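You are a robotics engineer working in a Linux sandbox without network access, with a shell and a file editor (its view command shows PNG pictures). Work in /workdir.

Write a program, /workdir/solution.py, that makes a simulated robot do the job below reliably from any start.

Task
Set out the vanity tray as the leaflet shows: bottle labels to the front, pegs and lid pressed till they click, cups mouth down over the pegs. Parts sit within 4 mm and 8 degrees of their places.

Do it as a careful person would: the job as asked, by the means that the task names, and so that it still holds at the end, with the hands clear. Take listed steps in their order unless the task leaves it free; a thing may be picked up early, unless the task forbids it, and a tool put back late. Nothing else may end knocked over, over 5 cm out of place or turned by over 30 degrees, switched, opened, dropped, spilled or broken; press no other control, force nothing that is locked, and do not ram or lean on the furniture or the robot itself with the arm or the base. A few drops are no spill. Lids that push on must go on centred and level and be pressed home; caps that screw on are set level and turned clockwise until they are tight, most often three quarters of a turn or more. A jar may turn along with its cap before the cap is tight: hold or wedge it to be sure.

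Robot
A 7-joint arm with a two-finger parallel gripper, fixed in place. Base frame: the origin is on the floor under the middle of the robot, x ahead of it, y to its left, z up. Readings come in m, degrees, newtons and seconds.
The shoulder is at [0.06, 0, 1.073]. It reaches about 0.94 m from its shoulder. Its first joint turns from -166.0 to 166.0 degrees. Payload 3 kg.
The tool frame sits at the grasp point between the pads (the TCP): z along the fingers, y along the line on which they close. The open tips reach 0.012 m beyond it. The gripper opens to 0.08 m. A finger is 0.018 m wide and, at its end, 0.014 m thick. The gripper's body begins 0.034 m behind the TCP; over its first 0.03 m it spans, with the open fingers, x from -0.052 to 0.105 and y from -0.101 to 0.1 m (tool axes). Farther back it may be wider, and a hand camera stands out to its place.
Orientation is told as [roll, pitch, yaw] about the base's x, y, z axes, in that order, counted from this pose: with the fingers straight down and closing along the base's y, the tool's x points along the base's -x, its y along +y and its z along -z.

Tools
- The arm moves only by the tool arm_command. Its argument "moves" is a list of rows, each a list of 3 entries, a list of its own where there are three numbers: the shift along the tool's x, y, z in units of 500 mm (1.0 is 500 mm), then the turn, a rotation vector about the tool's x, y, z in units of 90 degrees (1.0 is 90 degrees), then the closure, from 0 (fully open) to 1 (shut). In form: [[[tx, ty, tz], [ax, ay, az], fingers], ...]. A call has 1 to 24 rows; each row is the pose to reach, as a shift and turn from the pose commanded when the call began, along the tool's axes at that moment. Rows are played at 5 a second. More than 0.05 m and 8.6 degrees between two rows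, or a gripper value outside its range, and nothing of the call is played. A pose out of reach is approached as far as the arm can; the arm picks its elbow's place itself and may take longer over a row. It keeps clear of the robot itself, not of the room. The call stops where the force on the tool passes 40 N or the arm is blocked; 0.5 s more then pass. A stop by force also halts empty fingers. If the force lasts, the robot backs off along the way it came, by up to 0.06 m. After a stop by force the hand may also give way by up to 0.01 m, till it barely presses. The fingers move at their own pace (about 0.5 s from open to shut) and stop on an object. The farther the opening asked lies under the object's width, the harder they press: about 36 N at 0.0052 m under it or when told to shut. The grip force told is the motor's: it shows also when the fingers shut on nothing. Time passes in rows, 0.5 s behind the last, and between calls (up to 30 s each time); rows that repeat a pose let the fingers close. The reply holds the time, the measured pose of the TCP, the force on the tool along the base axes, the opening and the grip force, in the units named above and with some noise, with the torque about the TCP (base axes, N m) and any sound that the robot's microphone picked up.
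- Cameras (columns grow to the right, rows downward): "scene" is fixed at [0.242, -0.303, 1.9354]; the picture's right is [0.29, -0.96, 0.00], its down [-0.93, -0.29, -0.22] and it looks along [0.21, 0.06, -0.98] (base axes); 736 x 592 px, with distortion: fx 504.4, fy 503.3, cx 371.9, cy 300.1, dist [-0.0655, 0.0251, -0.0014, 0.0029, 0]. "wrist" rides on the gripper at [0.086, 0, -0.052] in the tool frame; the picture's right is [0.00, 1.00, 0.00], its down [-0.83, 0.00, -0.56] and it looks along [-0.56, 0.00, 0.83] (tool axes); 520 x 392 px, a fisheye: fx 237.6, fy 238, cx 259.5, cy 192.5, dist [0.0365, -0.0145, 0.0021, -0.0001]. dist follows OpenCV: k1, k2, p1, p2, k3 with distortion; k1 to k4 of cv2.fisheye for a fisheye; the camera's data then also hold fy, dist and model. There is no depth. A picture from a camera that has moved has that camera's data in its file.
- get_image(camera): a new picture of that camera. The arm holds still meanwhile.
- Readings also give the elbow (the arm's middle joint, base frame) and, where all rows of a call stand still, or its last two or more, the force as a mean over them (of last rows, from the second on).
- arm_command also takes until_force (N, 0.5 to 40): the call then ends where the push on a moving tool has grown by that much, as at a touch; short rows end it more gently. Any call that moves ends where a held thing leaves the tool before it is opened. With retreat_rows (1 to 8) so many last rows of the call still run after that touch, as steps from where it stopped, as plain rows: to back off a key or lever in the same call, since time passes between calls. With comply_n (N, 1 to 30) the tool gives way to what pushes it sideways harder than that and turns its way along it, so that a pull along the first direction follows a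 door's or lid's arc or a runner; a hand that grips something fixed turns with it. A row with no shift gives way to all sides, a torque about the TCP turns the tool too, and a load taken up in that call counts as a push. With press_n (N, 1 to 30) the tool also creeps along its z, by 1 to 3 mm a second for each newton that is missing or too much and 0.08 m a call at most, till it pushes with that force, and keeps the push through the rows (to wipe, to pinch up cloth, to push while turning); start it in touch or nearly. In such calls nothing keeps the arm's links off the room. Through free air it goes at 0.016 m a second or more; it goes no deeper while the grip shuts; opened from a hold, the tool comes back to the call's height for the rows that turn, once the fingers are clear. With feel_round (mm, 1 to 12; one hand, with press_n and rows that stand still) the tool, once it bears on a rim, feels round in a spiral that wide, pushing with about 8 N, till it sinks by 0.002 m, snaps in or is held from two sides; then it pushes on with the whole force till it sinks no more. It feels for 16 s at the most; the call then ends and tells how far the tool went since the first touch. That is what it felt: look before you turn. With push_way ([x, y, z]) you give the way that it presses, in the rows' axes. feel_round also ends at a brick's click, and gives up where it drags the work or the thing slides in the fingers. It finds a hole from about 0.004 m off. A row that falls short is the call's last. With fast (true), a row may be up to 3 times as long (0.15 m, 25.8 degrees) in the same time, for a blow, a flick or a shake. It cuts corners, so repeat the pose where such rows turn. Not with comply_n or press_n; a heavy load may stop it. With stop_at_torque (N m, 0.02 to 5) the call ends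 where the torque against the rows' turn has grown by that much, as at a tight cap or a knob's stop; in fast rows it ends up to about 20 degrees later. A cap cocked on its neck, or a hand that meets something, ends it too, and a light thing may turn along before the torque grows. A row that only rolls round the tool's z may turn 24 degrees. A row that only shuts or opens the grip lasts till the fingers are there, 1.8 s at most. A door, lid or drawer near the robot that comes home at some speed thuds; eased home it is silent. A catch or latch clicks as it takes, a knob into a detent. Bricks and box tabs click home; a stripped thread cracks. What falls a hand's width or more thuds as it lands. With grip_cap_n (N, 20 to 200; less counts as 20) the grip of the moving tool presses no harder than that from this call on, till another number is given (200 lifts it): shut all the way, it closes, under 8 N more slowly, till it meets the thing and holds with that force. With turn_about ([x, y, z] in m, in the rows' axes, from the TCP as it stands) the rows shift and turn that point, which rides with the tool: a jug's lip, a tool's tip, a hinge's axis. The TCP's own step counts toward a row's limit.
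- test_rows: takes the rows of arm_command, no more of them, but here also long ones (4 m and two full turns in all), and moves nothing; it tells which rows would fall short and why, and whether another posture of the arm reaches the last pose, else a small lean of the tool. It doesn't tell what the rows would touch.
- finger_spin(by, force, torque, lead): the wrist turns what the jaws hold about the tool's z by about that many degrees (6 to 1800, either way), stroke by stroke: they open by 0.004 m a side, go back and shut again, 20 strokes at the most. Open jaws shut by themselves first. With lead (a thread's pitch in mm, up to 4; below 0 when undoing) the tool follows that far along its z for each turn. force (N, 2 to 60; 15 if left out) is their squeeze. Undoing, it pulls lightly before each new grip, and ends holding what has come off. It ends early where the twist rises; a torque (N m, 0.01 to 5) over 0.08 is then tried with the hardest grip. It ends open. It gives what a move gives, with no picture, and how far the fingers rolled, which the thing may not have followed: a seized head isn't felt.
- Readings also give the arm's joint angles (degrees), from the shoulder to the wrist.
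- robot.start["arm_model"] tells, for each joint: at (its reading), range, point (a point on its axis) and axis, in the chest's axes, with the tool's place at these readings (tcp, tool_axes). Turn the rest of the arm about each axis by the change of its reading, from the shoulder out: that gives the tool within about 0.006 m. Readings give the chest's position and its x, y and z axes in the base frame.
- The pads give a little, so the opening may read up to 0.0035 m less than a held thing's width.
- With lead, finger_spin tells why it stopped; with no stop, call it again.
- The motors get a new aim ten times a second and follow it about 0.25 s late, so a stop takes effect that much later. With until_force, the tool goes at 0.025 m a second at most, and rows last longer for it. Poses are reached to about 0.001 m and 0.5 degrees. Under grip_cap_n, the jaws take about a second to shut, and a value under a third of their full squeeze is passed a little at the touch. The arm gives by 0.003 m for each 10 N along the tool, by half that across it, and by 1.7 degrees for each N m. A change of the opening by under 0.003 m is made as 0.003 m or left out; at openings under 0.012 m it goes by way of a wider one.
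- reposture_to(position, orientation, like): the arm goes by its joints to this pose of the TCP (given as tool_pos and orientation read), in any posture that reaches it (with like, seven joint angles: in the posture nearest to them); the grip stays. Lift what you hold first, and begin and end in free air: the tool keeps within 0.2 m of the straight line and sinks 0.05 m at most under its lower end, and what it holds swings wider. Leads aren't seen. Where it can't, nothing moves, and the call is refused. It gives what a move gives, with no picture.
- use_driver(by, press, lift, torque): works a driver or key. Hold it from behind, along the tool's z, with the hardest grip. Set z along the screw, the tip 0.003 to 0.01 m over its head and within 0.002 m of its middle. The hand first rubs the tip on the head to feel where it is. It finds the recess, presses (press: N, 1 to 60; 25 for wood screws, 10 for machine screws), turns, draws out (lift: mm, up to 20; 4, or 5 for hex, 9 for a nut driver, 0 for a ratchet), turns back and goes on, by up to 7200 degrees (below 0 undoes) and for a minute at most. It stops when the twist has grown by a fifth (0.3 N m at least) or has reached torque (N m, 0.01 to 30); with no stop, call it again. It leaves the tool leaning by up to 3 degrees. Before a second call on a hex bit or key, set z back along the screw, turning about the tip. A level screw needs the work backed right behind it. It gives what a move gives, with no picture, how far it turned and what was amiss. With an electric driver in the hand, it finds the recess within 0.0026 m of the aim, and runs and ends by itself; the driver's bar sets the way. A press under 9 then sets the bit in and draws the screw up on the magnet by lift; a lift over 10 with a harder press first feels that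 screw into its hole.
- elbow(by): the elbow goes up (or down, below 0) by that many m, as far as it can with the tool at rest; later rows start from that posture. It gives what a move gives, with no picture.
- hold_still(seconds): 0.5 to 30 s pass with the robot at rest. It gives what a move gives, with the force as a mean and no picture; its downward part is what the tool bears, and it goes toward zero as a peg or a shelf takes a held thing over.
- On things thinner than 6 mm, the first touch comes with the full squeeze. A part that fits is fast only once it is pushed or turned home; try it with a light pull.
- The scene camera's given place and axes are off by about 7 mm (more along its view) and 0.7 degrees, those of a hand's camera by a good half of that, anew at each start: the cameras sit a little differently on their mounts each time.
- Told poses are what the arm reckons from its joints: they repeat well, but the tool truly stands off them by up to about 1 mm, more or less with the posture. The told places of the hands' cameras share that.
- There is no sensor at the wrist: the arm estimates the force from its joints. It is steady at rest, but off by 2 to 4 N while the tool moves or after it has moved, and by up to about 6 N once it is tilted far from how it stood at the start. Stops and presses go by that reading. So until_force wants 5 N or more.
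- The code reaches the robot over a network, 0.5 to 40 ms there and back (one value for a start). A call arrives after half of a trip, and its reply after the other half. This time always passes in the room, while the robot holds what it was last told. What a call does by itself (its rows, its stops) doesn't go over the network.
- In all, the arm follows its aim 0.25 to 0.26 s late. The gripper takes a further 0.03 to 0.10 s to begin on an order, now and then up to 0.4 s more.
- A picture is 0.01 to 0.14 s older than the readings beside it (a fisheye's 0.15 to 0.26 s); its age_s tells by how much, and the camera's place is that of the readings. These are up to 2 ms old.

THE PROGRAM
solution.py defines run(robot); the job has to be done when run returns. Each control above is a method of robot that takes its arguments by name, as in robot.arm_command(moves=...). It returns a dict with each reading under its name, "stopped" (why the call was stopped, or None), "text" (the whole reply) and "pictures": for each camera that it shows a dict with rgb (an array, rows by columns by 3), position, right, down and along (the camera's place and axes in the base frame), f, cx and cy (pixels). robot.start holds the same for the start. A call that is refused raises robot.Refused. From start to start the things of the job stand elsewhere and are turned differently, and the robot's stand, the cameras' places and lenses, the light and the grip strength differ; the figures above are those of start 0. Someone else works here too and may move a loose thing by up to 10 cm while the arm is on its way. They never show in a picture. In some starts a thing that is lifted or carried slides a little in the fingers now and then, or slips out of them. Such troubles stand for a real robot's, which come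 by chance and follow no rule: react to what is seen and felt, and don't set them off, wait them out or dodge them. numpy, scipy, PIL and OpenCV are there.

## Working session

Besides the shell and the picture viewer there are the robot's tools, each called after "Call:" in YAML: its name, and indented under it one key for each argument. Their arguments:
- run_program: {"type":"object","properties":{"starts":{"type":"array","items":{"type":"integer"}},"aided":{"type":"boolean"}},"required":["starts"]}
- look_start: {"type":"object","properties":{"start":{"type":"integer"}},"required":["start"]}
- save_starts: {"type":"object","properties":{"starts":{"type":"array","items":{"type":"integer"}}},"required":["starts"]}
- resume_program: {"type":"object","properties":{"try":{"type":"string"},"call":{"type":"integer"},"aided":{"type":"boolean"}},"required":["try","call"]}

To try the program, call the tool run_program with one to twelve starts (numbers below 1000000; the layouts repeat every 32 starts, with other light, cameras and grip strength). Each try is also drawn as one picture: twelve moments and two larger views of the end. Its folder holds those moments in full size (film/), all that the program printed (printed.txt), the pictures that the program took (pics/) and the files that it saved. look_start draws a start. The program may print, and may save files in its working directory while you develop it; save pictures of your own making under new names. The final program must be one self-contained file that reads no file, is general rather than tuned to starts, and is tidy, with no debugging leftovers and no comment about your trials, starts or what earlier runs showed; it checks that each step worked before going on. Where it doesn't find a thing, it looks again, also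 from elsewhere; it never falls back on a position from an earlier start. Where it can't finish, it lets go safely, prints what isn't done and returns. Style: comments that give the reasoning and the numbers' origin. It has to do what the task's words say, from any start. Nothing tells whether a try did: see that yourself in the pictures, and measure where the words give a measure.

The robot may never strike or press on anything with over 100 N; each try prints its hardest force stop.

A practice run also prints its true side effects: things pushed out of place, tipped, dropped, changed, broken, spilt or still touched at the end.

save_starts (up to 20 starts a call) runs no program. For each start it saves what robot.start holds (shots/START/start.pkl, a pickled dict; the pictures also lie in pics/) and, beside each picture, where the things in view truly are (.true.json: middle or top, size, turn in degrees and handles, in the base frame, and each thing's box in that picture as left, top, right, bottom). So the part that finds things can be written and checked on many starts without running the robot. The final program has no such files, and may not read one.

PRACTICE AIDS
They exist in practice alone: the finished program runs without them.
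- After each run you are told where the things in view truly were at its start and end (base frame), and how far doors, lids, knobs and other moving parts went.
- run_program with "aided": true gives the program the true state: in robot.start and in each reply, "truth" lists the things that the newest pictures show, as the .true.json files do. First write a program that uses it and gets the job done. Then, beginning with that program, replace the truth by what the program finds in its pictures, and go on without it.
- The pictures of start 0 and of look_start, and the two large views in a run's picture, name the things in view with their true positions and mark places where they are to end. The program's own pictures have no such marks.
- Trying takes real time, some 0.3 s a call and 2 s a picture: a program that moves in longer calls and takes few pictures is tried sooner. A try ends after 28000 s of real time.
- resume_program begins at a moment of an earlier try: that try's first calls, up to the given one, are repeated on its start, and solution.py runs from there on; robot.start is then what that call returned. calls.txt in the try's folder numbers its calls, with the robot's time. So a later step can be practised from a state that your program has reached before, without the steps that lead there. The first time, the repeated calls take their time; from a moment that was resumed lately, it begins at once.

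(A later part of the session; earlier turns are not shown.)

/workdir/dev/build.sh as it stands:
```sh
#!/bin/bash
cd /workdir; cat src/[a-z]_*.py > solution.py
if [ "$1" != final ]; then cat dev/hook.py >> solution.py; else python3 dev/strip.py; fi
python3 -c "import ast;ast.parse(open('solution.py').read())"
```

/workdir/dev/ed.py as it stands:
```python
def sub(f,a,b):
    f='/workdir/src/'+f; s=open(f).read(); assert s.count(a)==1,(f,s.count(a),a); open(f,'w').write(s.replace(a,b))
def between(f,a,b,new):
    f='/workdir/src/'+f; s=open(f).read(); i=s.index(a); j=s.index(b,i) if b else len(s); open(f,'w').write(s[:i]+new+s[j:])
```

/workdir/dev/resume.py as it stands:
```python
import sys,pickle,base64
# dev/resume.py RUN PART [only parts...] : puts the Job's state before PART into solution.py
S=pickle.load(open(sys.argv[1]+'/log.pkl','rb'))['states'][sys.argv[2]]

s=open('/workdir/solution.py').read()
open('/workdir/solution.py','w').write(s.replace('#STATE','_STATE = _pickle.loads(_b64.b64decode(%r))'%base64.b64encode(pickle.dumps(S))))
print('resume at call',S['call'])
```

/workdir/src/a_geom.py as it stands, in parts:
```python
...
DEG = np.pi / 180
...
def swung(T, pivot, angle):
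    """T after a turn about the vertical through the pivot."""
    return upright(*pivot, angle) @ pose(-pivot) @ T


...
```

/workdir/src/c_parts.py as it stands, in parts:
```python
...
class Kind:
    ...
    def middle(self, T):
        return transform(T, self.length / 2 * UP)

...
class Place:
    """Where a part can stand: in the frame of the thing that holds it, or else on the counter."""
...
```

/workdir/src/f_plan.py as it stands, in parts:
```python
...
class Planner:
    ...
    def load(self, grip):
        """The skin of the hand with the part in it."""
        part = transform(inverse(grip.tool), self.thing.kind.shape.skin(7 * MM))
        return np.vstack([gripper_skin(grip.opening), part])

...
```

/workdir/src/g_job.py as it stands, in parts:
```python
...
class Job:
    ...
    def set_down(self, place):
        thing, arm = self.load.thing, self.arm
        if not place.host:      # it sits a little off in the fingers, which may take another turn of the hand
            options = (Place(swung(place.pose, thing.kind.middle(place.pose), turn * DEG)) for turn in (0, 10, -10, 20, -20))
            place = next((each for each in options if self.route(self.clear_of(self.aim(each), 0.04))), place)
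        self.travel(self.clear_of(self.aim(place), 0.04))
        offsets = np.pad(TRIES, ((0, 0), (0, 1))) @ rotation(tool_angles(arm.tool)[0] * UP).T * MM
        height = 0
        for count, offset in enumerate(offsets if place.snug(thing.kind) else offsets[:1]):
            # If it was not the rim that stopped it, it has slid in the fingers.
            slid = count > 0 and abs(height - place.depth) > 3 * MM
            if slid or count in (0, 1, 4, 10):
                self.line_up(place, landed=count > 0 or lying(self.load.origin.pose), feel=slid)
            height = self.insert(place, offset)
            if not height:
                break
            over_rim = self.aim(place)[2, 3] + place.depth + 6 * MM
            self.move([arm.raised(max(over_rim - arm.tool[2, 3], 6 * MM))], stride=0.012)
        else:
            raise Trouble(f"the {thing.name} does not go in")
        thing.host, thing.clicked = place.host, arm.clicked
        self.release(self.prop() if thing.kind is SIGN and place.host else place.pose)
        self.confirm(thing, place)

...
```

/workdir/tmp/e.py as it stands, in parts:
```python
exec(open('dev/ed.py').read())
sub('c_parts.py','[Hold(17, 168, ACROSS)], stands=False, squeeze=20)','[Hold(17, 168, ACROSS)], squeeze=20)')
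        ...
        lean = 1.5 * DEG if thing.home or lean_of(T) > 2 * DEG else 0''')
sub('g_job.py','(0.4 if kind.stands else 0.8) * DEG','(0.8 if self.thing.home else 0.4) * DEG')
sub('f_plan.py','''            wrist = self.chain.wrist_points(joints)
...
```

```bash
cd /workdir && cat src/d_find.py
```

```text
# ----------------------------------------------------------------------------------------------
# Finding things
# ----------------------------------------------------------------------------------------------

# Ratings. Things in their true places get 0.3 to 0.9, chance matches with other things seldom over 0.25.
GONE, FOUND, SURE, PLAIN = 0.12, 0.2, 0.28, 0.55


def note(*words):
    print(*words)


def likeness(tints, colour):
    """From 0 to 1. Shade and gloss change brightness a lot, and strong colours more than pale ones."""
    spread = 0.075 + 0.1 * np.hypot(*colour[:2])
    apart = np.maximum(tints, np.float32([-1, -1, BLACK[2]])) - np.float32(colour)
    return np.exp(-0.5 * ((apart / np.float32([spread, spread, 0.55])) ** 2).sum(-1))


def hue_match(tints, colour):
    """From 0 to 1. It keeps what is merely grey, like the tray or a shadow, from passing for a pale colour."""
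    hue = np.subtract(colour, WHITE)[:2]
    if np.linalg.norm(hue) < 0.055:
        return 1
    return np.clip(2 * (tints[..., :2] - WHITE[:2]) @ hue / (hue @ hue), 0.2, 1)


def colour_match(colour, points, views, others=()):
    """How well the pictures show this colour at these points."""
    tints = np.vstack([view.tints_at(points[view.clear(points, others)]) for view in views])
    return likeness(tints, colour).mean() if len(tints) else 0.0


class Search:
    """Seeks things on a patch of the counter.

    The pictures are laid on level planes. On the plane at the height of a thing's top, that top
    shows in its true form and in the same place in all of them, while everything else blurs."""

    def __init__(self, views, frame, size, cell, others=()):
        self.views, self.frame, self.cell, self.others = views, frame, cell, list(others)
        x, y = (np.arange(-side / 2, side / 2, cell) for side in size)
        self.grid = np.stack(np.meshgrid(x, y, 0.0), -1)[:, :, 0].astype(np.float32)
        self.planes = {}
        self.terrain = Terrain(self.others, frame[2, 3])

    def plane(self, height):
        """At this height (mm): the edges, as doubled directions, and the tints."""
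        if height not in self.planes:
            points = transform(self.frame, self.grid + height * MM * UP)
            total = np.full(points.shape[:2], 0.3, np.float32)
            edges, tints = np.zeros(total.shape, np.complex64), np.zeros(points.shape, np.float32)
            for view in self.views:
                sparse = points[1::3, 1::3]
                clear = view.clear(sparse.reshape(-1, 3), self.others).reshape(sparse.shape[:2])
                if not clear.any():
                    continue
                distance = np.linalg.norm(sparse - view.eye, axis=2)
                # A picture counts by the pixels that it spends on the place.
                weight = clear * (view.eye[2] - sparse[..., 2]).clip(0) / distance ** 3
                weight = cv2.resize(weight.astype(np.float32), points.shape[1::-1])
                blur = 0.35 * self.cell * view.focal[0] / max(distance[clear].min(), 0.1)
                image = cv2.GaussianBlur(view.rgb, (0, 0), max(blur, 0.6))
                laid = view.sample(view.project(points)[0], image)
                slope = (cv2.Sobel(laid, -1, 1, 0) + 1j * cv2.Sobel(laid, -1, 0, 1)) / 8
                doubled = (slope ** 2).mean(2)
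                # Shadows make broad slopes, edges narrow ones; the grain's are up to about 1.5.
                sharp = cv2.morphologyEx(np.sqrt(np.abs(doubled)), cv2.MORPH_TOPHAT, np.ones((5, 5))) ** 2
                edges += weight * doubled / (np.abs(doubled) + 1e-6) * sharp / (sharp + 1.5 ** 2)
                tints += weight[..., None] * view.tint(laid)
                total += weight
            self.planes[height] = edges / total, tints / total[..., None]
        return self.planes[height]

    def scan(self, thing, rest, turn):
        """Slides and turns the resting thing over the patch: the (score, pose) of each peak."""
        kind, eye = thing.kind, transform(inverse(rest), 0.4 * UP)
        points, tangents, _ = kind.shape.edges(eye)
        tangents = tangents @ rest[:3, :3].T
        crown = np.flatnonzero(~kind.shape.hides(eye, points, -0.4 * MM) & (np.abs(tangents[:, 2]) < 0.7))
        crown = crown[::len(crown) // 90 + 1]
        points, tangents, core = transform(rest, points[crown]), tangents[crown], kind.colour_points(rest)
        size = np.linalg.norm(points[:, :2], axis=1).max()
        turn = turn or (np.pi if lying(rest) else kind.period * DEG / 2)
        yaws = np.arange(-turn, turn, 1.5 * self.cell / size) if turn else [0.0]
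        pad = int(size / self.cell) + 3
        rows, columns = self.grid.shape[:2]

        def padded(image):
            return np.pad(cv2.GaussianBlur(image.astype(np.float32), (0, 0), 0.7), pad)

        def windows(images, samples):
            corners = (np.rint(samples[:, :2] / self.cell).astype(int) + pad).tolist()
            return [image[row:row + rows, column:column + columns] for image, (column, row) in zip(images, corners)]

        def at_levels(samples, make):
            levels = [3 * round(z / MM / 3) for z in samples[:, 2]]
            images = {z: padded(make(*self.plane(z))) for z in set(levels)}
            return [images[z] for z in levels]

        real, imaginary = (at_levels(points, lambda edges, _: part(edges)) for part in (np.real, np.imag))
        colours = at_levels(core, lambda _, seen: likeness(seen, thing.colour) ** 0.5 * hue_match(seen, thing.colour))
        best, best_yaw = np.full((rows, columns), -1.0, np.float32), np.zeros((rows, columns))
        for yaw in yaws:
            axes = rotation(yaw * UP).T
            x, y, _ = (tangents @ axes).T
            score = np.zeros((rows, columns), np.float32)
            for images, factors in ((real, y * y - x * x), (imaginary, -2 * x * y)):
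                for window, factor in zip(windows(images, points @ axes), factors / len(points)):
                    cv2.scaleAdd(window, factor, score, score)
            if len(core):
                score *= sum(windows(colours, core @ axes)) / len(core)
            best_yaw[score > best] = yaw
            best = np.maximum(best, score)
        peaks = np.argwhere((best == cv2.dilate(best, np.ones((7, 7), np.uint8))) & (best > 0.01))
        peaks = sorted(map(tuple, peaks), key=lambda at: -best[at])[:20]
        return [(best[at], self.frame @ upright(*self.grid[at], best_yaw[at]) @ rest) for at in peaks]

    def candidates(self, thing, count, rests=(np.eye(4),), turn=None):
        """The likeliest poses of the thing, resting in one of these ways and turned by up to turn."""
        peaks = [peak for rest in rests for peak in self.scan(thing, rest, turn)]
        return [T for _, T in sorted(peaks, key=lambda peak: -peak[0])[:count]]


def ways_to_rest(kind):
    """The poses in which a thing may be found over a point of the counter, in groups by likelihood."""
    yield [kind.resting()] * (kind is not SIGN)
    if kind.holds:
        on_tray = (TRAY_FLOOR, TRAY_TOP)
        yield [kind.resting(*lie) for lie in kind.lies]
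        yield [kind.resting(*lie, level) for lie in kind.lies + ((0, 0),) * (kind is not SIGN) for level in on_tray]
        # With one end up on something, in steps that the search can tell apart.
        length = kind.length / MM
        slopes = np.degrees(np.arcsin(np.arange(12, min(0.7 * length, 110), 12) / length))
        yield [kind.resting(tip + side * slope, spin, level) for tip, spin in kind.lies
               for slope in slopes for side in (-1, 1) for level in (0, TRAY_TOP - 4)
               ] + [kind.resting(90, 90 + roll) for roll in (-20, 20) if kind is SIGN]


def leanings(kind, T):
    """Poses of a thing that leans, with its top where it is when it stands at T."""
    top = pose(kind.length * UP)
    return [T @ top @ pose(axes=rotation(lean * DEG * way)) @ inverse(top)
            for lean in (6, 12, 19, 27) for way in circle(1, 0, sides=8)]


def cells_first(T, views, others):
    """The caddy's pose, rolled by quarter turns till its cells are where the pictures show them.
    Its sides are as wide as its top, and dark too, but of a log brightness of -1.6 against -2.6."""
    def blackness(T):
        top = transform(T, np.array(list(product(range(-36, 37, 12), range(-18, 19, 9), [CADDY_TOP]))) * MM)
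        return sum((-2 - view.tints_at(top[view.clear(top, others)])[:, 2]).sum()
                   for view in views if unit(view.eye - top.mean(0)) @ T[:3, 2] > 0.3)

    middle = pose(CADDY.length / 2 * UP)
    rolled = [T @ middle @ stepped([0, 0, 0, roll * DEG, 0, 0]) @ inverse(middle) for roll in (90, -90, 180)]
    note("   black", [round(blackness(each)) for each in [T] + rolled])
    return max([T] + rolled, key=blackness)


def top_first(kind, T, views, others):
    """A lying part's pose, turned end for end if need be. The long boxes have yellow tops, and
    the others have their names printed near their tops."""
    width, thickness, length = np.ptp(kind.shape.corners(), axis=0)
    turned = kind.end_for_end(T)
    if kind.shape.cones:
        note("   ends", [sum(view.confirms(kind.shape, each, others) for view in views) for each in (T, turned)])
        # An edge that should show and does not counts against a pose.
        return max(T, turned, key=lambda each: sum(
            view.confirms(kind.shape, each, others) - 0.25 * len(view.visible_edges(kind.shape, each, others)[0])
            for view in views))
    if kind in (KIT, COMB):
        top = [(length - 2 * MM) * UP]
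        return max(T, turned, key=lambda each: colour_match(YELLOW, transform(each, top), views, others))
    marks = np.zeros(2)
    for view, side in product(views, (-1, 1)):
        across, along = np.meshgrid(np.linspace(-0.35, 0.35, 15) * width, np.linspace(0.76, 0.85, 9) * length)
        ends = transform(T, [np.stack([across, 0 * across + side * thickness / 2, z], -1)
                             for z in (along, length - along)])
        sight = view.eye - ends.mean((0, 1, 2))
        if view.clear(ends[:, ::4, ::7].reshape(-1, 3), others).all():
            weight = max(side * T[:3, 1] @ unit(sight) - 0.2, 0) / (sight @ sight)
            marks += weight * view.tints_at(ends)[..., 2].std(2).mean(1)
    note("   marks", marks)
    return T if marks[0] >= marks[1] else turned


ROUND_ABOUT = np.arange(0, 360, 2) * DEG       # a bottle's wall, counted from its -y ...
LABEL_LEVELS = np.arange(21.0, 57.0, 0.5)       # ... and the heights (mm) of its label


def label_band(half_width):
    """For each turn of the label: where round the wall a centred mark of this half width is."""
    apart = np.abs(wrap(ROUND_ABOUT[:, None] - ROUND_ABOUT)) / DEG
    return np.clip((half_width - apart) / 6 + 0.5, 0, 1)


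def unrolled(T, view, others):
    """The wall of a bottle at T, laid flat: its tints, its print, and how squarely each column shows."""
    normals = np.stack([np.sin(ROUND_ABOUT), -np.cos(ROUND_ABOUT), 0 * ROUND_ABOUT], 1)
    wall = transform(T, (13.9 * normals[:, None] + LABEL_LEVELS[:, None] * UP) * MM)
    facing = (unit(view.eye - wall.mean(1)) * (normals @ T[:3, :3].T)).sum(1)
    clear = view.clear(wall[:, 4::8].reshape(-1, 3), others).reshape(len(wall), -1).all(1)
    tints = view.tints_at(wall)
    # Print is darker than the blank paper over and under it, whatever the shading.
    ink = cv2.morphologyEx(cv2.GaussianBlur(tints[..., 2], (0, 0), 1.5), cv2.MORPH_BLACKHAT, np.ones((1, 19)))
    return tints, ink, facing * clear


def label_misfit(bottle, view, others):
    """For each turn of the label: how badly that would explain a picture from afar.

    The label is pale paper that reaches 62 degrees to either side; on the white bottle only its
    lines of print show."""
    tints, ink, facing = unrolled(bottle.pose, view, others)
    distance = np.linalg.norm(view.eye - bottle.pose[:3, 3] - 0.04 * UP)
    # A column counts by the square of the pixels that a degree of it takes up.
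    weight = (facing > 0.25) * (0.1 * facing / distance) ** 2
    if bottle.colour != WHITE:
        own = np.array(bottle.colour[:2])
        paper = np.clip(1.6 - 2 * np.median(tints[..., :2], 1) @ own / (own @ own), 0, 1)
        return 3 * (label_band(62) - paper) ** 2 @ weight
    # Blank wall shows up to 0.012 of ink. Print fades into that between 0.6 and 0.3 pixels to the
    # millimetre, so in such a picture it tells little if there is none to be seen.
    legible, misfit = np.clip(view.focal[0] * MM * facing.max() / distance / 0.3 - 1, 0, 1), 0
    for level, half_width in bottle.lines:
        line = grey_closing(ink[:, np.abs(LABEL_LEVELS - level) < 2.6].max(1), 5, mode="wrap")
        seen, wanted = np.clip((line - 0.012) / 0.02, 0, 1), label_band(half_width - 2)
        misfit += (seen * (1 - wanted) + legible * wanted * (1 - seen)) @ weight
    return misfit


def label_turn(bottle, sightings, others):
    """The label's turn from close by, in (view, bottle's pose) pairs; None if its print does not show."""
    expected = sum(label_band(half_width)[..., None] * np.exp(-0.5 * ((LABEL_LEVELS - level) / 1.5) ** 2)
                   for level, half_width in bottle.lines)[..., 5:-7].reshape(len(ROUND_ABOUT), -1)
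    match = 0
    for view, T in sightings:
        _, ink, facing = unrolled(T, view, others)
        ink = ink[:, 5:-7]      # without the paper's edges
        weight = np.repeat(np.clip(facing / max(facing.max(), 0.3) - 0.4, 0, 0.25), ink.shape[1]) + 1e-9
        weight /= weight.sum()
        seen, wanted = ink.ravel() - ink.ravel() @ weight, expected - (expected @ weight)[:, None]
        match += wanted @ (weight * seen) / np.sqrt((wanted ** 2 @ weight + 1e-3) * (seen ** 2 @ weight + 1e-6))
    # A label that faces the camera correlates by 0.6 to 0.9, a bare wall by under 0.3.
    return wrap(ROUND_ABOUT[match.argmax()]) if match.max() > 0.5 * len(sightings) else None


def swayed(kind, place):
    """The poses that the sign can have in a slot, from tipped against one side to the other.
    It is so thin that a fit which starts over a degree off takes one of its faces for the other."""
    if kind is not SIGN or not place.host:
        return []
    most = 1.7 * MM / place.depth       # its play, over the slot's depth
    return [place.pose @ stepped([0, tip * place.depth / 2, 0, tip, 0, 0])
            for tip in np.linspace(-most, most, 2 * int(most / DEG) + 1)]


def caught(kind, place):
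    """The poses in which a part can come to rest at its place without being properly in."""
    if kind is SIGN and place.host:
        # It can stick with one corner in its slot, which is 62 mm long, and its edge on the slot's end.
        cocked, (forward, *_, back) = [], swayed(kind, place)
        for side, slope in product((-1, 1), np.radians(range(12, 44, 6))):
            inside = min(place.depth / np.sin(slope), 62 * MM * np.cos(slope))
            cocked.append(pose((side * 31 * MM, 0, place.depth), rotation((0, -side * slope, 0)))
                          @ pose((side * (30 * MM - inside), 0, 0)))
        return [T @ turn for T in (forward, back) for turn in cocked]
    half = kind.shape.corners()[:, :2].max(0)
    if half.min() < 15 * MM or not 0 < place.depth < 12 * MM:
        return []           # a slim part would fall either in or over
    poses = []
    for way in np.array([(1, 0, 0), (-1, 0, 0), (0, 1, 0), (0, -1, 0)]):    # the side that is up on the rim
        reach = half @ np.abs(way[:2])
        tipped = pose(-reach * way, rotation(np.cross(way, UP) * np.arcsin(place.depth / (2 * reach))))
        poses.append(place.pose @ tipped @ pose((reach + 2.5 * MM) * way))
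    return poses


def least(misfit):
    """The index of the best turn. Where several fit alike, as on a side not yet seen, the middle one."""
    return (gaussian_filter1d(misfit, 1, mode="wrap") + 0.02 * gaussian_filter1d(misfit, 20, mode="wrap")).argmin()


@dataclass
class Sighting:
    pose: np.ndarray = None
    rating: float = 0
    host: Thing = None      # what the thing seems to stand in


def likeliest(*sightings):
    return max(sightings, key=lambda sighting: sighting.rating, default=Sighting())


class World:
    """What is known of where things are."""

    def __init__(self):
        self.things = make_things()
        self.tray = self.things["tray"]
        self.counter = COUNTER
        self.extent = None      # the part of the counter on which things were found
        self.carried = None

    def standing(self, *but):
        return [thing for thing in self.things.values()
                if thing.pose is not None and thing is not self.carried and thing not in but]

    def obstacles(self, *but):
        return [(thing.kind.shape, thing.pose) for thing in self.standing(*but)]

    def terrain(self, *but):
        return Terrain(self.obstacles(*but), self.counter)

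    def put(self, thing, T):
        """Sets a thing's pose, and with it those of all that stands in it."""
        for other in self.contents(thing):
            self.put(other, T @ inverse(thing.pose) @ other.pose)
        thing.pose = T

    def seats(self, thing):
        host, *place = thing.seat
        return [Place(upright(*np.array(place) * MM, turn * DEG), self.things[host], thing.depth * MM)
                for turn in thing.turns]

    def ready_for(self, thing):
        """Whether what the part goes into, or over, is in place."""
        needed = self.things[thing.covers or thing.seat[0]]
        return needed is self.tray or needed.seated

    def check_seat(self, thing):
        """Notes whether the part is where it belongs, by somewhat less than the task allows."""
        def sits_in(seat):
            turn = lean_of(thing.pose) if len(thing.turns) > 2 else gap(thing.pose, seat.pose)[1]
            return gap(thing.pose, seat.pose)[0] < 3.5 * MM and lean_of(thing.pose) < 6 * DEG and turn < 7 * DEG

        thing.seated = (bool(thing.seat) and self.ready_for(thing) and (thing.clicked or not thing.clicks)
                        and any(map(sits_in, self.seats(thing))))
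        if thing.seated:
            thing.host = self.things[thing.seat[0]]

    def contents(self, thing):
        return [other for other in self.things.values() if other.host is thing]

    def forget(self, thing):
        thing.pose = None
        for each in [thing] + self.contents(thing):
            each.host, each.seated = None, False

    def refine(self, thing, T, views, doubt=3 * MM, free=False):
        """Fits a resting thing that is within about doubt of T: its pose and a rating from 0 to 1.
        If free, its height and lean are as doubtful as its place."""
        kind, others = thing.kind, self.obstacles(thing)
        corners = transform(T, kind.shape.corners())
        middle = (corners.min(0) + corners.max(0)) / 2
        views = sorted((view for view in views if view.project(corners)[1].any()),
                       key=lambda view: np.linalg.norm(view.eye - middle))[:7]
        if not views:
            return T, 0.0
        reach = np.clip(1.5 * doubt * views[0].focal[0] / np.linalg.norm(views[0].eye - middle), 3, 14)
        size = np.linalg.norm(corners[:, :2] - middle[:2], axis=1).max()
        turn = doubt / size if kind.period or lean_of(T) > 10 * DEG else 0
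        if kind is SIGN and lean_of(T) < 20 * DEG:
            turn = 0.2 * DEG    # its slot tells its turn better than its own edges do
        # The slim things that come in holders have play there, and may lean.
        height, lean = 0.5 * MM, 1.5 * DEG if thing.home or lean_of(T) > 2 * DEG else 0
        if free:
            height, lean = doubt, 5 * DEG
        elif abs(lean_of(T) - 90 * DEG) < 0.1 * DEG:    # it lies flat on something level
            height, lean = 0.1 * MM, 0
        T, fit = fit_pose(kind.shape, T, views, [doubt, doubt, height, lean, lean, turn],
                          np.rint(np.geomspace(reach, 2, 4 + 3 * free)), others)
        colour = colour_match(thing.colour, kind.colour_points(T), views, others) if thing.colour else 1
        return T, fit.support * colour * min(fit.count / 30, 1)

    def realign(self, host, views):
        """Measures anew, from close by, what a part is about to be set into."""
        start, doubt = host.pose, 1.5 * MM
        if host.seated:     # what it holds may hide it, but it has little play in its pocket
            self.realign(host.host, views)
            start, doubt = min((seat.pose for seat in self.seats(host)), key=lambda T: gap(T, host.pose)[1]), 0.7 * MM
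        self.put(host, self.refine(host, start, views, doubt)[0])
        note("  host", host.name, 1000 * (host.pose[:3, 3] - start[:3, 3]))

    def vacant(self, thing, T):
        """Whether no other thing is known to be where this one would be."""
        inner = transform(T, thing.kind.shape.corners().mean(0)[None])
        return not any(shape.hides(transform(inverse(at), inner + MM), transform(inverse(at), inner), 0)[0]
                       for shape, at in self.obstacles(thing, *self.contents(thing)))

    def best(self, thing, guesses, views, doubt=3 * MM, free=False):
        rated = [self.refine(thing, T, views, doubt, free) for T in guesses]
        return max(rated, key=lambda pair: pair[1], default=(None, 0.0))

    def remeasure(self, thing, views, doubt=3 * MM):
        """Fits a thing that should be where it was."""
        sways = [T for place in self.places(thing) if place.host is thing.host for T in swayed(thing.kind, place)]
        return self.best(thing, [thing.pose] + sways, views, 0.5 * MM if sways else doubt)

    def missing(self, things, view):
        """Those of these things whose places the picture shows well, but not them."""
        gone = []
        for thing in things:
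            others = self.obstacles(thing)
            core = thing.kind.colour_points(thing.pose)
            if (len(core) and np.linalg.norm(core.mean(0) - view.eye) < 0.33 and view.clear(core, others).mean() > 0.7
                    and len(view.visible_edges(thing.kind.shape, thing.pose, others)[0]) >= 30):
                rating = self.remeasure(thing, [view])[1]
                if rating < 0.25: note(f"   review {thing.name} {rating:.2f} at {np.linalg.norm(core.mean(0) - view.eye):.2f}", _n())
                if rating < GONE:
                    gone.append(thing)
        return gone

    def home(self, thing):
        holder, x, z = thing.home
        return Place(pose((x * MM, 0, z * MM)), self.things[holder], 0.03)

    def places(self, thing):
        """What a part can stand in, as far as that has been found: its holder, and its seat."""
        places = ([self.home(thing)] if thing.home else []) + (self.seats(thing)[:1] if thing.seat else [])
        return [place for place in places if place.host.pose is not None]

    def search_for(self, thing, search, groups=4):
        """The likeliest pose on the patch. The odder a pose, the more it has to show."""
        kind, doubt = thing.kind, 1.2 * search.cell

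        def sighting(guess, oddness, free=False):
            T, rating = self.refine(thing, guess, search.views, doubt, free)
            return Sighting(T, rating * (1 if search.terrain.bears(kind, T) else 0.7) - oddness)

        best, guesses = Sighting(), []
        for oddness, rests in zip(0.03 * np.arange(groups), ways_to_rest(kind)):
            new = [T for T in search.candidates(thing, 12, rests) if self.vacant(thing, T)][:8]
            found = likeliest(*(sighting(T, oddness) for T in new))
            note(f"   search {thing.name} {oddness:.2f} {len(rests)} {found.rating:.2f}")
            best = likeliest(best, found)
            if best.rating > PLAIN and not lying(best.pose):
                return best
            if new:
                guesses += [found.pose] + (new[:6] if lying(found.pose) else leanings(kind, found.pose))
        if groups > 3 and kind.holds:   # it may be propped on a rim, or lean on another part
            found = likeliest(*(sighting(T, 0.1, free=True) for T in guesses))
            note(f"   search free {found.rating:.2f}")
            best = likeliest(best, found)
        return best

    def search_round(self, thing, near, views):
        """Seeks a thing within 14 cm of this pose."""
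        kind = thing.kind
        size = np.linalg.norm(kind.shape.corners()[:, :2], axis=1).max()
        cell = np.clip(size / 25, 2.5 * MM, 5 * MM)
        there = Sighting(*self.refine(thing, near, views, 1.2 * cell))
        note(f"   relocate {thing.name} there {there.rating:.2f}")
        if thing.host:
            still = Sighting(*self.remeasure(thing, views), thing.host)
            if still.rating > max(there.rating - 0.1, FOUND) and gap(still.pose, thing.pose)[0] < 4 * MM:
                return still
        patch = (0.28 + max(2 * size, kind.length),) * 2
        others = self.obstacles(thing, *self.contents(thing))
        search = Search(views, upright(*kind.middle(near)[:2], self.counter), patch, cell, others)
        options = [self.search_for(thing, search)]
        if search.terrain.bears(kind, there.pose):
            options.append(Sighting(there.pose, there.rating - 0.03 * lying(near)))
        # It may have fallen back into its holder, or into its seat.
        for place in self.places(thing):
            if gap(place.pose, near)[0] < 0.14:
                T, rating = self.best(thing, [place.pose] + swayed(kind, place) + caught(kind, place), views, 1.5 * MM)
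                options.append(Sighting(T, rating + 0.03, place.host))
        return likeliest(*options)

    def whole_counter(self, views, *but):
        return Search(views, self.tray.pose @ pose((0, 0.03, 0)), (1.36, 0.66), 2.5 * MM, self.obstacles(*but))

    def accept(self, thing, sighting, views):
        """Takes a sighting for true, and settles what the thing's form leaves open."""
        T, last, kind = sighting.pose, thing.pose, thing.kind
        if kind is CADDY:
            rolled = cells_first(T, views, self.obstacles(thing))
            T = T if rolled is T else self.best(thing, kind.doubles(rolled), views, 6 * MM, free=True)[0]
        elif lying(T):
            T = top_first(kind, T, views, self.obstacles(thing))
            if kind is SIGN:
                thing.turns = (0, 180)      # its faces are printed alike
        if last is not None and not lying(last) and not lying(T):
            # Of the turns that look alike, the nearest: what stands in the thing has not changed sides.
            turn = yaw_of(T) - yaw_of(last)
            T = T @ upright(0, 0, 0, (wrap(turn, kind.period * DEG) if kind.period else 0) - turn)
        if last is None or gap(T, last)[0] > 4 * MM:
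            thing.seated, thing.clicked, thing.label = False, False, 0
        thing.host = sighting.host
        self.put(thing, T)
        self.read_label(thing, views)

    def read_label(self, thing, views):
        """Adds these pictures to what is known of a bottle's label, and turns its pose to match."""
        if thing.kind is BOTTLE and not thing.seated and not lying(thing.pose):
            misfit = thing.label + sum(label_misfit(thing, view, self.obstacles(thing)) for view in views)
            thing.label = np.roll(misfit, -least(misfit))
            thing.pose = thing.pose @ upright(0, 0, 0, ROUND_ABOUT[least(misfit)])

    def take_stock(self, views):
        """Finds the things that have no pose yet, standing as they were handed out."""
        def settle(thing, sighting):
            if sighting.rating < 0.3: note("found", thing.name, round(sighting.rating, 2))
            if sighting.rating > FOUND:
                self.accept(thing, sighting, views)

        leaflet = self.things["leaflet"]
        if leaflet.pose is None:    # it stands behind the tray, facing the front
            search = Search(views, self.tray.pose @ pose((0.1, 0.25, 0)), (1.0, 0.4), 5 * MM, self.obstacles())
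            settle(leaflet, Sighting(*self.best(leaflet, search.candidates(leaflet, 3, turn=35 * DEG), views, 8 * MM)))
        # White things show faintly on the white counter, so they are sought once the rest is masked.
        for white in (False, True):
            search = self.whole_counter(views)
            for thing in self.things.values():
                if thing.pose is None and thing is not leaflet and (thing.colour == WHITE) == white:
                    home = thing.home and self.home(thing)
                    if home and home.host.pose is not None:
                        sways = swayed(thing.kind, home)
                        T, rating = self.best(thing, sways or [home.pose], views, 0.5 * MM if sways else 2 * MM)
                        settle(thing, Sighting(T, rating, home.host))
                    if thing.pose is None:
                        settle(thing, self.search_for(thing, search, groups=1))
```

```bash
cd /workdir && cat dev/strip.py dev/lint.py dev/story.py; ls runs | tail -80 | tr '\n' ' '
```

```text
import re
s=open('/workdir/solution.py').read()
s=s.replace('def note(*words):\n    print(*words)\n\n\n','')
s=re.sub(r'(?m)^ *(if .*: )?note\(.*\n','',s)
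s=re.sub(r'(?m)^.*# dev$\n','',s)
assert 'note(' not in s and '_n()' not in s
open('/workdir/solution.py','w').write(s)
import ast,re,collections
s=open('/workdir/solution.py').read(); t=ast.parse(s)
words=collections.Counter(re.findall(r'\w+',re.sub(r'#.*','',s)))
for n in ast.walk(t):
    if isinstance(n,(ast.FunctionDef,ast.ClassDef)):
        if words[n.name]<2 and not n.name.startswith('__'): print('unused',n.name)
    if isinstance(n,ast.FunctionDef):
        st={x.id for x in ast.walk(n) if isinstance(x,ast.Name) and isinstance(x.ctx,ast.Store)}|{a.arg for a in n.args.args}
        ld={x.id for x in ast.walk(n) if isinstance(x,ast.Name) and isinstance(x.ctx,ast.Load)}
        for v in st-ld-{'_','self'}: print('local',n.name,v)
    if isinstance(n,(ast.Import,ast.ImportFrom)):
        for a in n.names:
            if words[a.asname or a.name]<2: print('import',a.name)
for n in t.body:
    if isinstance(n,ast.Assign):
        for x in ast.walk(n):
            if isinstance(x,ast.Name) and isinstance(x.ctx,ast.Store) and words[x.id]<2: print('const',x.id)
    if isinstance(n,ast.ClassDef):
        for m in n.body:
            if isinstance(m,ast.AnnAssign) and words[m.target.id]<2: print('field',m.target.id)
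for i,l in enumerate(s.split('\n'),1):
    if len(l)>120: print('long',i,len(l),l.strip()[:150])
print(len(s.split('\n')),'lines')
# one line for each part: what happened to it
import sys,re
for d in sys.argv[1:]:
    if d.startswith('-'): continue
    print('==',d); line=''; 
    for l in open('/workdir/runs/'+d+'/notes.txt'):
        l=l.rstrip(); m=re.match(r'(\w[\w ]*?) (seat|ASIDE) cost (\S+) w (\S+) \[ *(\S+) +(\S+?) *\] call (\d+)',l)
        if m: line+=' | %s %s c%.0f @%s'%(m[1],m[2],float(m[3]),m[7]); continue
        if l.startswith('TROUBLE'): line+=' DROP' if 'slipped' in l and drop else ' !!'+l[8:50]; drop=False
        elif 'DROPPED' in l: drop=True
        elif l.startswith('   TRUTH'):
            m=re.search(r'tilt (\d+).*err (.*) lean (\d+)',l); e=[abs(float(x)) for x in re.findall(r'-?[\d.]+',m[2])]
            if not e or max(e)<60 or 'cup' not in l: line+=' (t%s/%s e%s)'%(m[1],m[3],'%.0f'%max(e) if e else '-')
        elif l.startswith('   relocate') and 'there' not in l:
            m=re.match(r'   relocate (.*?) (-?\d\.\d\d) .* (\d+)$',l); line+=' <%s %s l%s>'%(m[1][:9],m[2],m[3])
        elif l.startswith('  lowered'): line+=' v'
        elif l.startswith('found'): line+=' '+l
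        elif 'HEARD' in l and 'snap' not in l: line+=' '+l.split()[1]
        elif 'STOPPED' in l and 'left the tool' not in l: line+=' STOP['+l[30:62]+']'
        elif l.startswith('calib'): drop=False
    parts=line.split(' | '); out=[]; last=None
    for p in parts:
        n=re.match(r'(.*?) (seat|ASIDE)',p); n=n and n[1]
        if n==last and n: out[-1]+=';'+p[len(n):]
        else: out.append(p)
        last=n
    for o in out:
        if o.strip() and ('-a' in sys.argv or not re.fullmatch(r'[\w ]+ seat c\d+ @\d+( DROP( thud)?( <[^>]* l0>)( \(t0/0 e[012]\))*; seat c\d+ @\d+)?(; seat c\d+ @\d+)* v',o.replace(' thud',''))): print(o[:900])
    print(open('/workdir/runs/'+d+'/printed.txt').read().strip().split('\n')[-1])
004_start0 005_start0 006_start0 007_start0 007_start7 008_start1 008_start10 008_start11 008_start2 008_start3 008_start4 008_start5 008_start6 008_start8 008_start9 009_start0 010_start0 011_start0 012_start0 013_start0 013_start1 014_start0 015_start1 016_start0 017_start0 018_start32 019_start32 020_start32 021_start1 021_start32 021_start4 021_start5 022_start33 022_start36 022_start6 022_start8 023_start33 023_start6 024_start12 024_start13 024_start14 024_start15 025_start16 025_start17 026_start2 026_start3 026_start7 026_start9 027_start35 028_start10 028_start11 029_start18 029_start39 030_start19 030_start20 030_start21 031_start4 031_start5 032_start6 032_start8 033_start12 033_start13 034_start64 034_start65 034_start66 034_start67 034_start73 034_start74 034_start75 034_start78 034_start79 034_start80 034_start81 034_start83 035_start66 035_start73 035_start78 035_start80 035_start96 035_start97 
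```

```bash
cd /workdir && python3 - <<'E'
exec(open('dev/ed.py').read())
sub('g_job.py','''            options = (Place(swung(place.pose, thing.kind.middle(place.pose), turn * DEG)) for turn in (0, 10, -10, 20, -20))
''','''            middle = thing.kind.middle(place.pose)
            options = (Place(swung(place.pose, middle, turn * DEG)) for turn in (0, 10, -10, 20, -20))
''')
E
dev/build.sh final && python3 dev/lint.py; dev/build.sh && python3 dev/resume.py runs/035_start73 soap
```

```text
unused run
2531 lines
resume at call 490
```

Call:
resume_program:
  try: "035_start73"
  call: 490
  aided: true

```text
start 73: the program ran to its end; ended at 1098 s after 190 calls; force stops 1, the hardest at 40 N; side effects: none; picture: runs/036_start73/film.png
truly, at the start (base frame, m): hand wash dispenser middle [0.558, 0.715, 0.835], turned 141.0 degrees; amenity caddy middle [0.24, 0.515, 0.771], turned 31.0 degrees; shower cap carton middle [0.35, 0.508, 0.79], turned -165.0 degrees; cotton bud carton middle [0.424, 0.783, 0.79], turned -162.0 degrees; teal dental kit middle [0.243, 0.666, 0.84], turned 45.0 degrees; comb carton middle [0.215, 0.637, 0.82], turned 45.0 degrees; orange dental kit middle [0.191, 0.613, 0.84], turned 45.0 degrees; welcome sign middle [0.077, 0.497, 0.785], turned 45.0 degrees; rinse cup middle [0.707, 0.004, 0.782], turned -108.0 degrees; rinse cup middle [0.814, 0.146, 0.782], turned -10.0 degrees; shampoo miniature middle [0.575, 0.006, 0.781], turned -47.0 degrees; conditioner miniature middle [0.348, 0.246, 0.781], turned -87.0 degrees; shower gel miniature middle [0.531, 0.154, 0.781], turned -140.0 degrees; body lotion miniature middle [0.415, 0.168, 0.781], turned -24.0 degrees; china soap dish middle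 [0.172, 0.396, 0.751], turned -112.0 degrees; lavender soap middle [0.256, 0.283, 0.75], turned -57.0 degrees
truly, at the end (base frame, m): hand wash dispenser middle [0.435, 0.47, 0.845], turned -51.0 degrees; amenity caddy middle [0.509, 0.402, 0.781], turned -45.0 degrees; shower cap carton middle [0.484, 0.408, 0.805], turned 135.0 degrees; cotton bud carton middle [0.517, 0.376, 0.805], turned 135.0 degrees; teal dental kit middle [0.497, 0.433, 0.85], turned -45.0 degrees; comb carton middle [0.519, 0.41, 0.83], turned -45.0 degrees; orange dental kit middle [0.541, 0.389, 0.85], turned -46.0 degrees; welcome sign middle [0.599, 0.183, 0.79], turned -45.0 degrees; rinse cup middle [0.685, 0.227, 0.792], turned -109.0 degrees; rinse cup middle [0.628, 0.284, 0.792], turned -30.0 degrees; shampoo miniature middle [0.438, 0.347, 0.791], turned -44.0 degrees; conditioner miniature middle [0.47, 0.315, 0.791], turned -45.0 degrees; shower gel miniature middle [0.502, 0.283, 0.791], turned -46.0 degrees; body lotion miniature middle [0.534, 0.25, 0.791], turned -46.0 degrees; china soap dish middle [0.382, 0.403, 0.761], turned 136.0 degrees; lavender soap middle [0.382, 0.404, 0.774], turned -45.0 degrees
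soap: the arm did not get there (stopped in row 3: the force on the tool passed its limit at 40 N (the readings are from after the stop); the commanded pose is now the measured one).
The tray is set out.
```

```bash
cd /workdir && cat runs/036_start73/notes.txt | head -60; cat runs/036_start73/calls.txt | sed -n 488,560p | cut -c1-220
```

```text
soap seat cost 6.3 w 54 [32. 16.] call 490
   STOPPED stopped in row 3: the force on the tool passed its limit at 40 N (the  call 491
TROUBLE the arm did not get there (stopped in row 3: the force on the tool passed its limit at 40 N (the readings are from after the stop); the commanded pose is now the measured one) 491
soap seat cost 7.5 w 54 [32.  8.] call 493
  latest 0.29
  hover 0.46 [ 0.9 -0.4 -0.1] 1.6
  closed w53.3 f43.9 s0.25 r0.38 [0.2 0.  0.1]
  gauge 0.30 [-0.5  0.1 -0.4] slid 0.33 [ 1.5 -0.1 16. ] 513
  refit 0.30 turned 0.42 [ 0.4 -0.  14.8] 3
  host tray [0.  0.1 0.1]
  host dish [-0.9  0.6  1.1]
  lowered [0. 0.] [-0.1  0.1 -1.5] of 8.0 [0.0, -0.4, 3.8] 515
  after 0.26 rival 0.26 [ 0.3 -0.5  0.1] 1.5
  after 0.42 rival 0.43 [ 0.7 -0.2  0. ] 0.2
  after 0.56 rival 0.54 [ 0.6 -0.4  0.1] 0.3
shampoo seat cost 0.5 w 20 [56. -0.] call 524
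  latest 0.71
  hover 0.71 [-0.1  1.1 -0.1] 0.0
  closed w19.8 f43.5 s0.81 r0.90 [-0.2  0.5 -0.2]
  gauge 0.68 [ 0.2 -0.3 -0.2] slid 0.94 [-1.1 -0.3 13.2] 538
  felt 12.5 541
  label 2
  host tray [-0.7 -0.5 -0.1]
  lowered [0. 0.] [0.5 0.4 9.8] of 10.0 [0.5, -0.5, 2.7] 545
  gauge 0.81 [ 1.4  0.2 -0.1] slid 0.95 [ 3.8  0.1 -1.3] 550
  refit 0.81 turned 0.95 [ 3.7  0.1 -1. ] 1
  label 0.0
  host tray [ 0.4  0.4 -0.1]
  lowered [0. 0.] [0.3 0.  1.4] of 10.0 [0.8, -0.9, 3.7] 553
  after 0.56 rival 0.00 [-0.3 -0.4  0.1] 0.0
  label after None
conditioner seat cost 3.7 w 20 [ -5. -16.] call 556
  latest 0.46
  hover 0.53 [0.1 0.  0. ] 0.0
  closed w20.0 f43.9 s0.73 r0.79 [ 0.2  0.3 -0.2]
  gauge 0.95 [ 0.2  0.1 -0.3] slid 0.96 [ 0.3  0.2 -0.1] 570
  label 2
  host tray [-0.3 -0.3  0.4]
  lowered [0. 0.] [0.2 0.3 0.3] of 10.0 [-0.3, -0.4, 2.7] 573
  after 0.65 rival 0.00 [-0.6 -0.2  0. ] 0.0
  label after None
shower gel seat cost 2.5 w 20 [-53.  -0.] call 576
  latest 0.18
   relocate shower gel there 0.61
   search shower gel 0.00 1 0.62
   relocate shower gel 0.62 [-0.2 -0.2 -0.2] 0
   TRUTH shower gel [0.531, 0.154, 0.781] tilt 0 yaw -140.0 [0.74, 0.823] err [-0.4 -0.3  0.1] lean 0
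shower gel seat cost 2.5 w 20 [-53.  -0.] call 586
  latest 0.18
  hover 0.39 [ 0.6 -0.5  0.2] 0.0
  closed w19.8 f43.8 s0.89 r0.86 [ 0.   0.3 -0.1]
  gauge 0.73 [ 0.1  0.  -0.2] slid 0.71 [-0.  -0.1  0.2] 602
  label 4
  host tray [ 0.2 -0.2 -0.3]
  lowered [0. 0.] [0.3 0.6 0.1] of 10.0 [0.4, -2.1, 2.8] 605
  after 0.56 rival 0.00 [ 0.4  0.5 -0.1] 0.0
  label after -2
body lotion seat cost 3.3 w 20 [ 67. -16.] call 608
  latest 0.64
  hover 0.64 [ 0.3  0.4 -0.1] 0.0
488 817.6 s arm_command
489 818.8 s arm_command
490 818.8 s get_image
491 822.1 s arm_command
492 823.2 s arm_command
493 825.8 s arm_command
494 828.5 s arm_command
495 829.3 s reposture_to
496 830.1 s reposture_to
497 830.9 s reposture_to
498 830.9 s get_image
499 834.2 s arm_command
500 834.2 s get_image
501 835.2 s arm_command
502 837.4 s arm_command
503 838.5 s arm_command
504 838.5 s get_image
505 841.7 s arm_command
506 843.2 s reposture_to
507 844.0 s reposture_to
508 844.8 s reposture_to
509 846.2 s arm_command
510 847.2 s arm_command
511 847.2 s get_image
512 848.2 s arm_command
513 848.3 s get_image
514 850.9 s arm_command
515 854.4 s arm_command
516 855.5 s arm_command
517 856.9 s arm_command
518 856.9 s get_image
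519 862.0 s arm_command
520 863.7 s reposture_to
521 863.7 s get_image
522 869.3 s arm_command
523 870.9 s arm_command
524 870.9 s get_image
525 876.0 s arm_command
526 876.0 s get_image
527 878.2 s arm_command
528 878.2 s get_image
529 879.2 s arm_command
530 881.8 s arm_command
531 882.9 s arm_command
532 883.0 s get_image
533 886.9 s arm_command
534 888.5 s reposture_to
535 889.5 s arm_command
536 889.5 s get_image
537 890.5 s arm_command
538 890.6 s get_image
539 891.9 s arm_command
540 894.5 s arm_command
541 895.8 s arm_command
542 896.7 s arm_command
543 897.9 s arm_command
544 900.0 s arm_command
545 901.4 s arm_command
546 902.3 s arm_command
547 903.5 s arm_command
548 903.6 s get_image
549 904.8 s arm_command
550 904.8 s get_image
551 906.3 s arm_command
552 910.2 s arm_command
553 911.5 s arm_command
554 912.5 s arm_command
555 913.6 s arm_command
556 913.7 s get_image
557 917.8 s arm_command
558 917.9 s get_image
559 920.1 s arm_command
560 920.1 s get_image
```

```bash
cd /workdir && python3 - <<'E'
import pickle,numpy as np
np.set_printoptions(precision=3,suppress=True,linewidth=200)
L=pickle.load(open('runs/036_start73/log.pkl','rb'))
for i,(n,kw,o) in enumerate(L['calls'][:9]):
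    print(L['base']+i+1,n,len(kw.get('moves',[])),o.get('tool_pos'),o.get('orientation'),o.get('joint angles'),o.get('ft_force'),o.get('stopped'))
print(L['calls'][0][2]['text'][:1500])
print(np.array([m[0]+m[1] for m in L['calls'][0][1]['moves']])*[500,500,500,90,90,90])
L=pickle.load(open('runs/035_start73/log.pkl','rb'))
for i,(n,kw,o) in enumerate(L['calls']):
    if 482<=i+1<=500: print(i+1,n,len(kw.get('moves',[])),o.get('tool_pos'),o.get('orientation'),o.get('joint angles'),o.get('ft_force'),(o.get('stopped') or '')[:60])
E
grep -n -A14 "^dish" runs/035_start73/notes.txt | tail -50 | cut -c1-200
```

```text
491 arm_command 17 [0.3624, 0.3976, 0.7854] [-1.0, -9.4, 52.2] [10.7, 31.2, 33.7, 135.6, -63.7, 17.4, 48.1] [0.6, 0.0, 2.3] stopped in row 3: the force on the tool passed its limit at 40 N (the readings are from after the stop); the commanded pose is now the measured one
492 arm_command 2 [0.3626, 0.398, 0.7849] [-0.9, -9.5, 52.3] [10.8, 31.3, 33.6, 135.5, -63.8, 17.2, 48.1] [0.4, 0.2, 1.9] None
493 arm_command 10 [0.3636, 0.3978, 0.9592] [-0.9, -9.5, 52.3] [-49.0, 10.0, 100.6, 141.8, -20.0, 32.0, 15.0] [0.6, -0.2, 2.3] None
494 arm_command 8 [0.2491, 0.2788, 0.9795] [0.2, -8.1, 31.7] [-86.8, 42.6, 138.7, 165.7, -41.6, 48.9, 54.9] [0.1, 0.1, 1.9] None
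495 reposture_to 0 [0.249, 0.2789, 0.9795] [0.2, -8.0, 31.7] [-82.1, 45.5, 133.9, 165.2, -46.0, 51.8, 58.1] [-0.6, -0.5, 1.5] None
496 reposture_to 0 [0.2489, 0.2789, 0.9795] [0.2, -8.0, 31.7] [-80.4, 46.6, 132.3, 164.9, -47.6, 53.0, 59.3] [-0.5, -0.8, 1.2] None
497 reposture_to 0 [0.2488, 0.2791, 0.9796] [0.2, -8.0, 31.8] [-79.0, 47.6, 131.0, 164.7, -48.9, 54.0, 60.2] [-0.6, -1.1, 1.9] None
498 get_image 0 None None None None None
499 arm_command 11 [0.2491, 0.2791, 0.7884] [-0.2, -8.1, 31.9] [-101.1, -12.1, 158.7, 168.9, -4.8, -7.4, 31.1] [0.4, -1.0, 1.2] None
clock: 822.1
tool_pos: [0.3624, 0.3976, 0.7854]
orientation: [-1.0, -9.4, 52.2]
ft_force: [0.6, 0.0, 2.3]
moment: [-0.02, 0.08, -0.01]
width: 0.0663
gripper_force: 0.0
joint angles: [10.7, 31.2, 33.7, 135.6, -63.7, 17.4, 48.1]
elbow: [0.2699, 0.0859, 1.308]
joints allow a turn about the tool's z of: [170.0, -260.0]
chest position: [-0.0003, -0.0002, 1.073]
chest axes: [[1.0, 0.0, 0.0002], [0.0, 1.0, 0.0001], [-0.0002, -0.0001, 1.0]]
stops so far: 1, the hardest at 40 N
stopped in row 3: the force on the tool passed its limit at 40 N (the readings are from after the stop); the commanded pose is now the measured one
[[ 16.813  37.125  12.534  -0.432  -0.945  -5.606]
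 [ 33.625  74.25   25.067  -0.864  -1.891 -11.211]
 [ 50.437 111.375  37.601  -1.297  -2.836 -16.817]
 [ 67.25  148.5    50.135  -1.729  -3.782 -22.422]
 [ 84.062 185.625  62.669  -2.161  -4.727 -28.028]
 [100.875 222.75   75.202  -2.593  -5.673 -33.634]
 [117.687 259.875  87.736  -3.026  -6.618 -39.239]
 [134.5   297.    100.27   -3.458  -7.564 -44.845]
 [134.5   297.    100.27   -3.458  -7.564 -44.845]
 [167.615 280.898 100.27   -3.801  -9.148 -42.211]
 [183.576 272.077 135.316  -3.937  -9.947 -40.893]
 [199.536 263.256 170.362  -4.072 -10.744 -39.574]
 [230.203 244.129 170.362  -4.27  -12.349 -36.935]
 [259.558 223.574 170.362  -4.395 -13.964 -34.295]
 [287.545 201.651 174.353  -4.449 -15.584 -31.655]
 [287.545 201.651 174.353  -4.449 -15.584 -31.655]
 [287.545 201.651 174.353  -4.449 -15.584 -31.655]]
482 arm_command 24 [0.412, 0.3724, 0.7903] [0.1, -8.3, 44.8] [61.2, 25.3, -10.8, 137.9, 22.8, 9.7, -15.3] [0.6, -0.9, 2.9] stopped in row 19: the force on the tool changed by as much 
483 arm_command 12 [0.4126, 0.3722, 0.7903] [0.1, -8.3, 44.8] [61.1, 25.3, -10.8, 137.9, 22.7, 9.7, -15.3] [0.3, -2.1, 3.0] stopped in row 4: the force on the tool changed by as much a
484 arm_command 2 [0.4129, 0.3723, 0.7979] [0.1, -8.3, 44.8] [61.9, 24.1, -11.8, 138.2, 21.9, 10.6, -14.6] [-1.4, -1.0, 0.1] 
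485 arm_command 2 [0.4081, 0.3777, 0.7979] [-0.2, -7.8, 45.3] [63.5, 24.2, -12.7, 137.9, 21.0, 11.4, -13.3] [-0.2, -1.1, 0.0] 
486 arm_command 15 [0.4081, 0.3783, 0.7804] [0.3, -8.1, 44.8] [60.7, 27.0, -9.5, 137.0, 23.0, 8.9, -14.8] [0.3, -1.1, 2.3] stopped in row 13: the force on the tool changed by as much 
487 arm_command 5 [0.4081, 0.3782, 0.7804] [0.3, -8.1, 44.8] [60.7, 27.0, -9.5, 137.0, 22.9, 8.9, -14.8] [0.1, -1.4, 2.3] stopped in row 3: the force on the tool changed by as much a
488 arm_command 2 [0.4081, 0.3782, 0.7804] [0.3, -8.1, 44.8] [60.6, 27.0, -9.4, 137.1, 23.0, 8.9, -14.8] [0.6, -0.7, 1.9] 
489 arm_command 3 [0.408, 0.378, 0.8017] [0.3, -8.1, 44.9] [62.8, 23.5, -12.1, 138.2, 21.0, 11.4, -13.1] [0.4, -0.5, 1.4] 
490 get_image 0 None None None None 
491 arm_command 12 [0.2549, 0.2824, 0.837] [-0.2, -15.8, 32.0] [143.2, 9.9, -91.7, 171.7, -33.8, -7.5, 55.0] [0.8, -0.1, 1.9] 
492 arm_command 3 [0.2555, 0.2829, 0.7895] [0.0, -16.1, 31.8] [106.9, 23.1, -52.9, 168.7, -32.2, -21.0, 58.8] [0.3, -0.3, 1.2] 
493 get_image 0 None None None None 
494 arm_command 16 [0.2548, 0.2825, 0.9722] [-0.1, -16.4, 31.8] [65.6, -7.4, -1.4, 141.7, 163.5, -32.9, -134.7] [0.6, -2.0, 0.6] 
495 get_image 0 None None None None 
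496 arm_command 24 [0.2549, 0.2824, 0.9743] [0.3, -16.8, 31.7] [65.5, -8.0, -1.3, 141.9, 163.6, -32.7, -134.9] [0.3, -1.4, 1.3] 
497 get_image 0 None None None None 
498 arm_command 14 [0.2611, 0.2899, 0.9769] [0.7, -17.1, 31.6] [65.4, -7.0, -1.9, 140.2, 164.1, -32.9, -135.9] [-0.9, -1.0, 1.4] 
499 arm_command 14 [0.2605, 0.2898, 0.9772] [0.3, -17.4, 31.7] [65.4, -7.1, -1.2, 140.4, 163.0, -32.9, -134.4] [0.3, -0.5, 2.0] 
500 arm_command 14 [0.2601, 0.2908, 0.9774] [0.5, -17.2, 32.0] [65.7, -7.1, -1.8, 140.3, 163.7, -32.9, -135.6] [0.7, -0.5, 0.9] 
227:dish seat cost 0.6 w 9 [159.   8.] call 466
228-  latest 0.66
229-  hover 0.75 [-0.6 -0.1  0.4] -0.2
230-  closed w9.1 f44.1 s0.59 r0.74 [-0.  -0.4 -0.5]
231-  gauge 0.67 [ 0.  -0.3  0. ] slid 0.84 [-3.  -0.3  1. ] 480
232-  felt 0.9 483
233-  host tray [0.7 0.5 0.1]
234-  lowered [0. 0.] [0.1 0.2 1. ] of 10.0 [0.1, -1.4, 2.3] 487
235-  after 0.49 rival 0.25 [0.9 0.7 0.3] 0.0
236-soap seat cost 6.3 w 54 [32. 16.] call 490
237-  latest 0.19
238-   relocate soap there 0.65
239-   search soap 0.00 1 0.64
240-   relocate soap 0.65 [ 1.9 -0.5 -0. ] 0
241-   TRUTH soap [0.256, 0.283, 0.75] tilt 0 yaw -57.0 [0.74, 0.76] err [ 0.8 -0.8 -2.3] lean 0
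```

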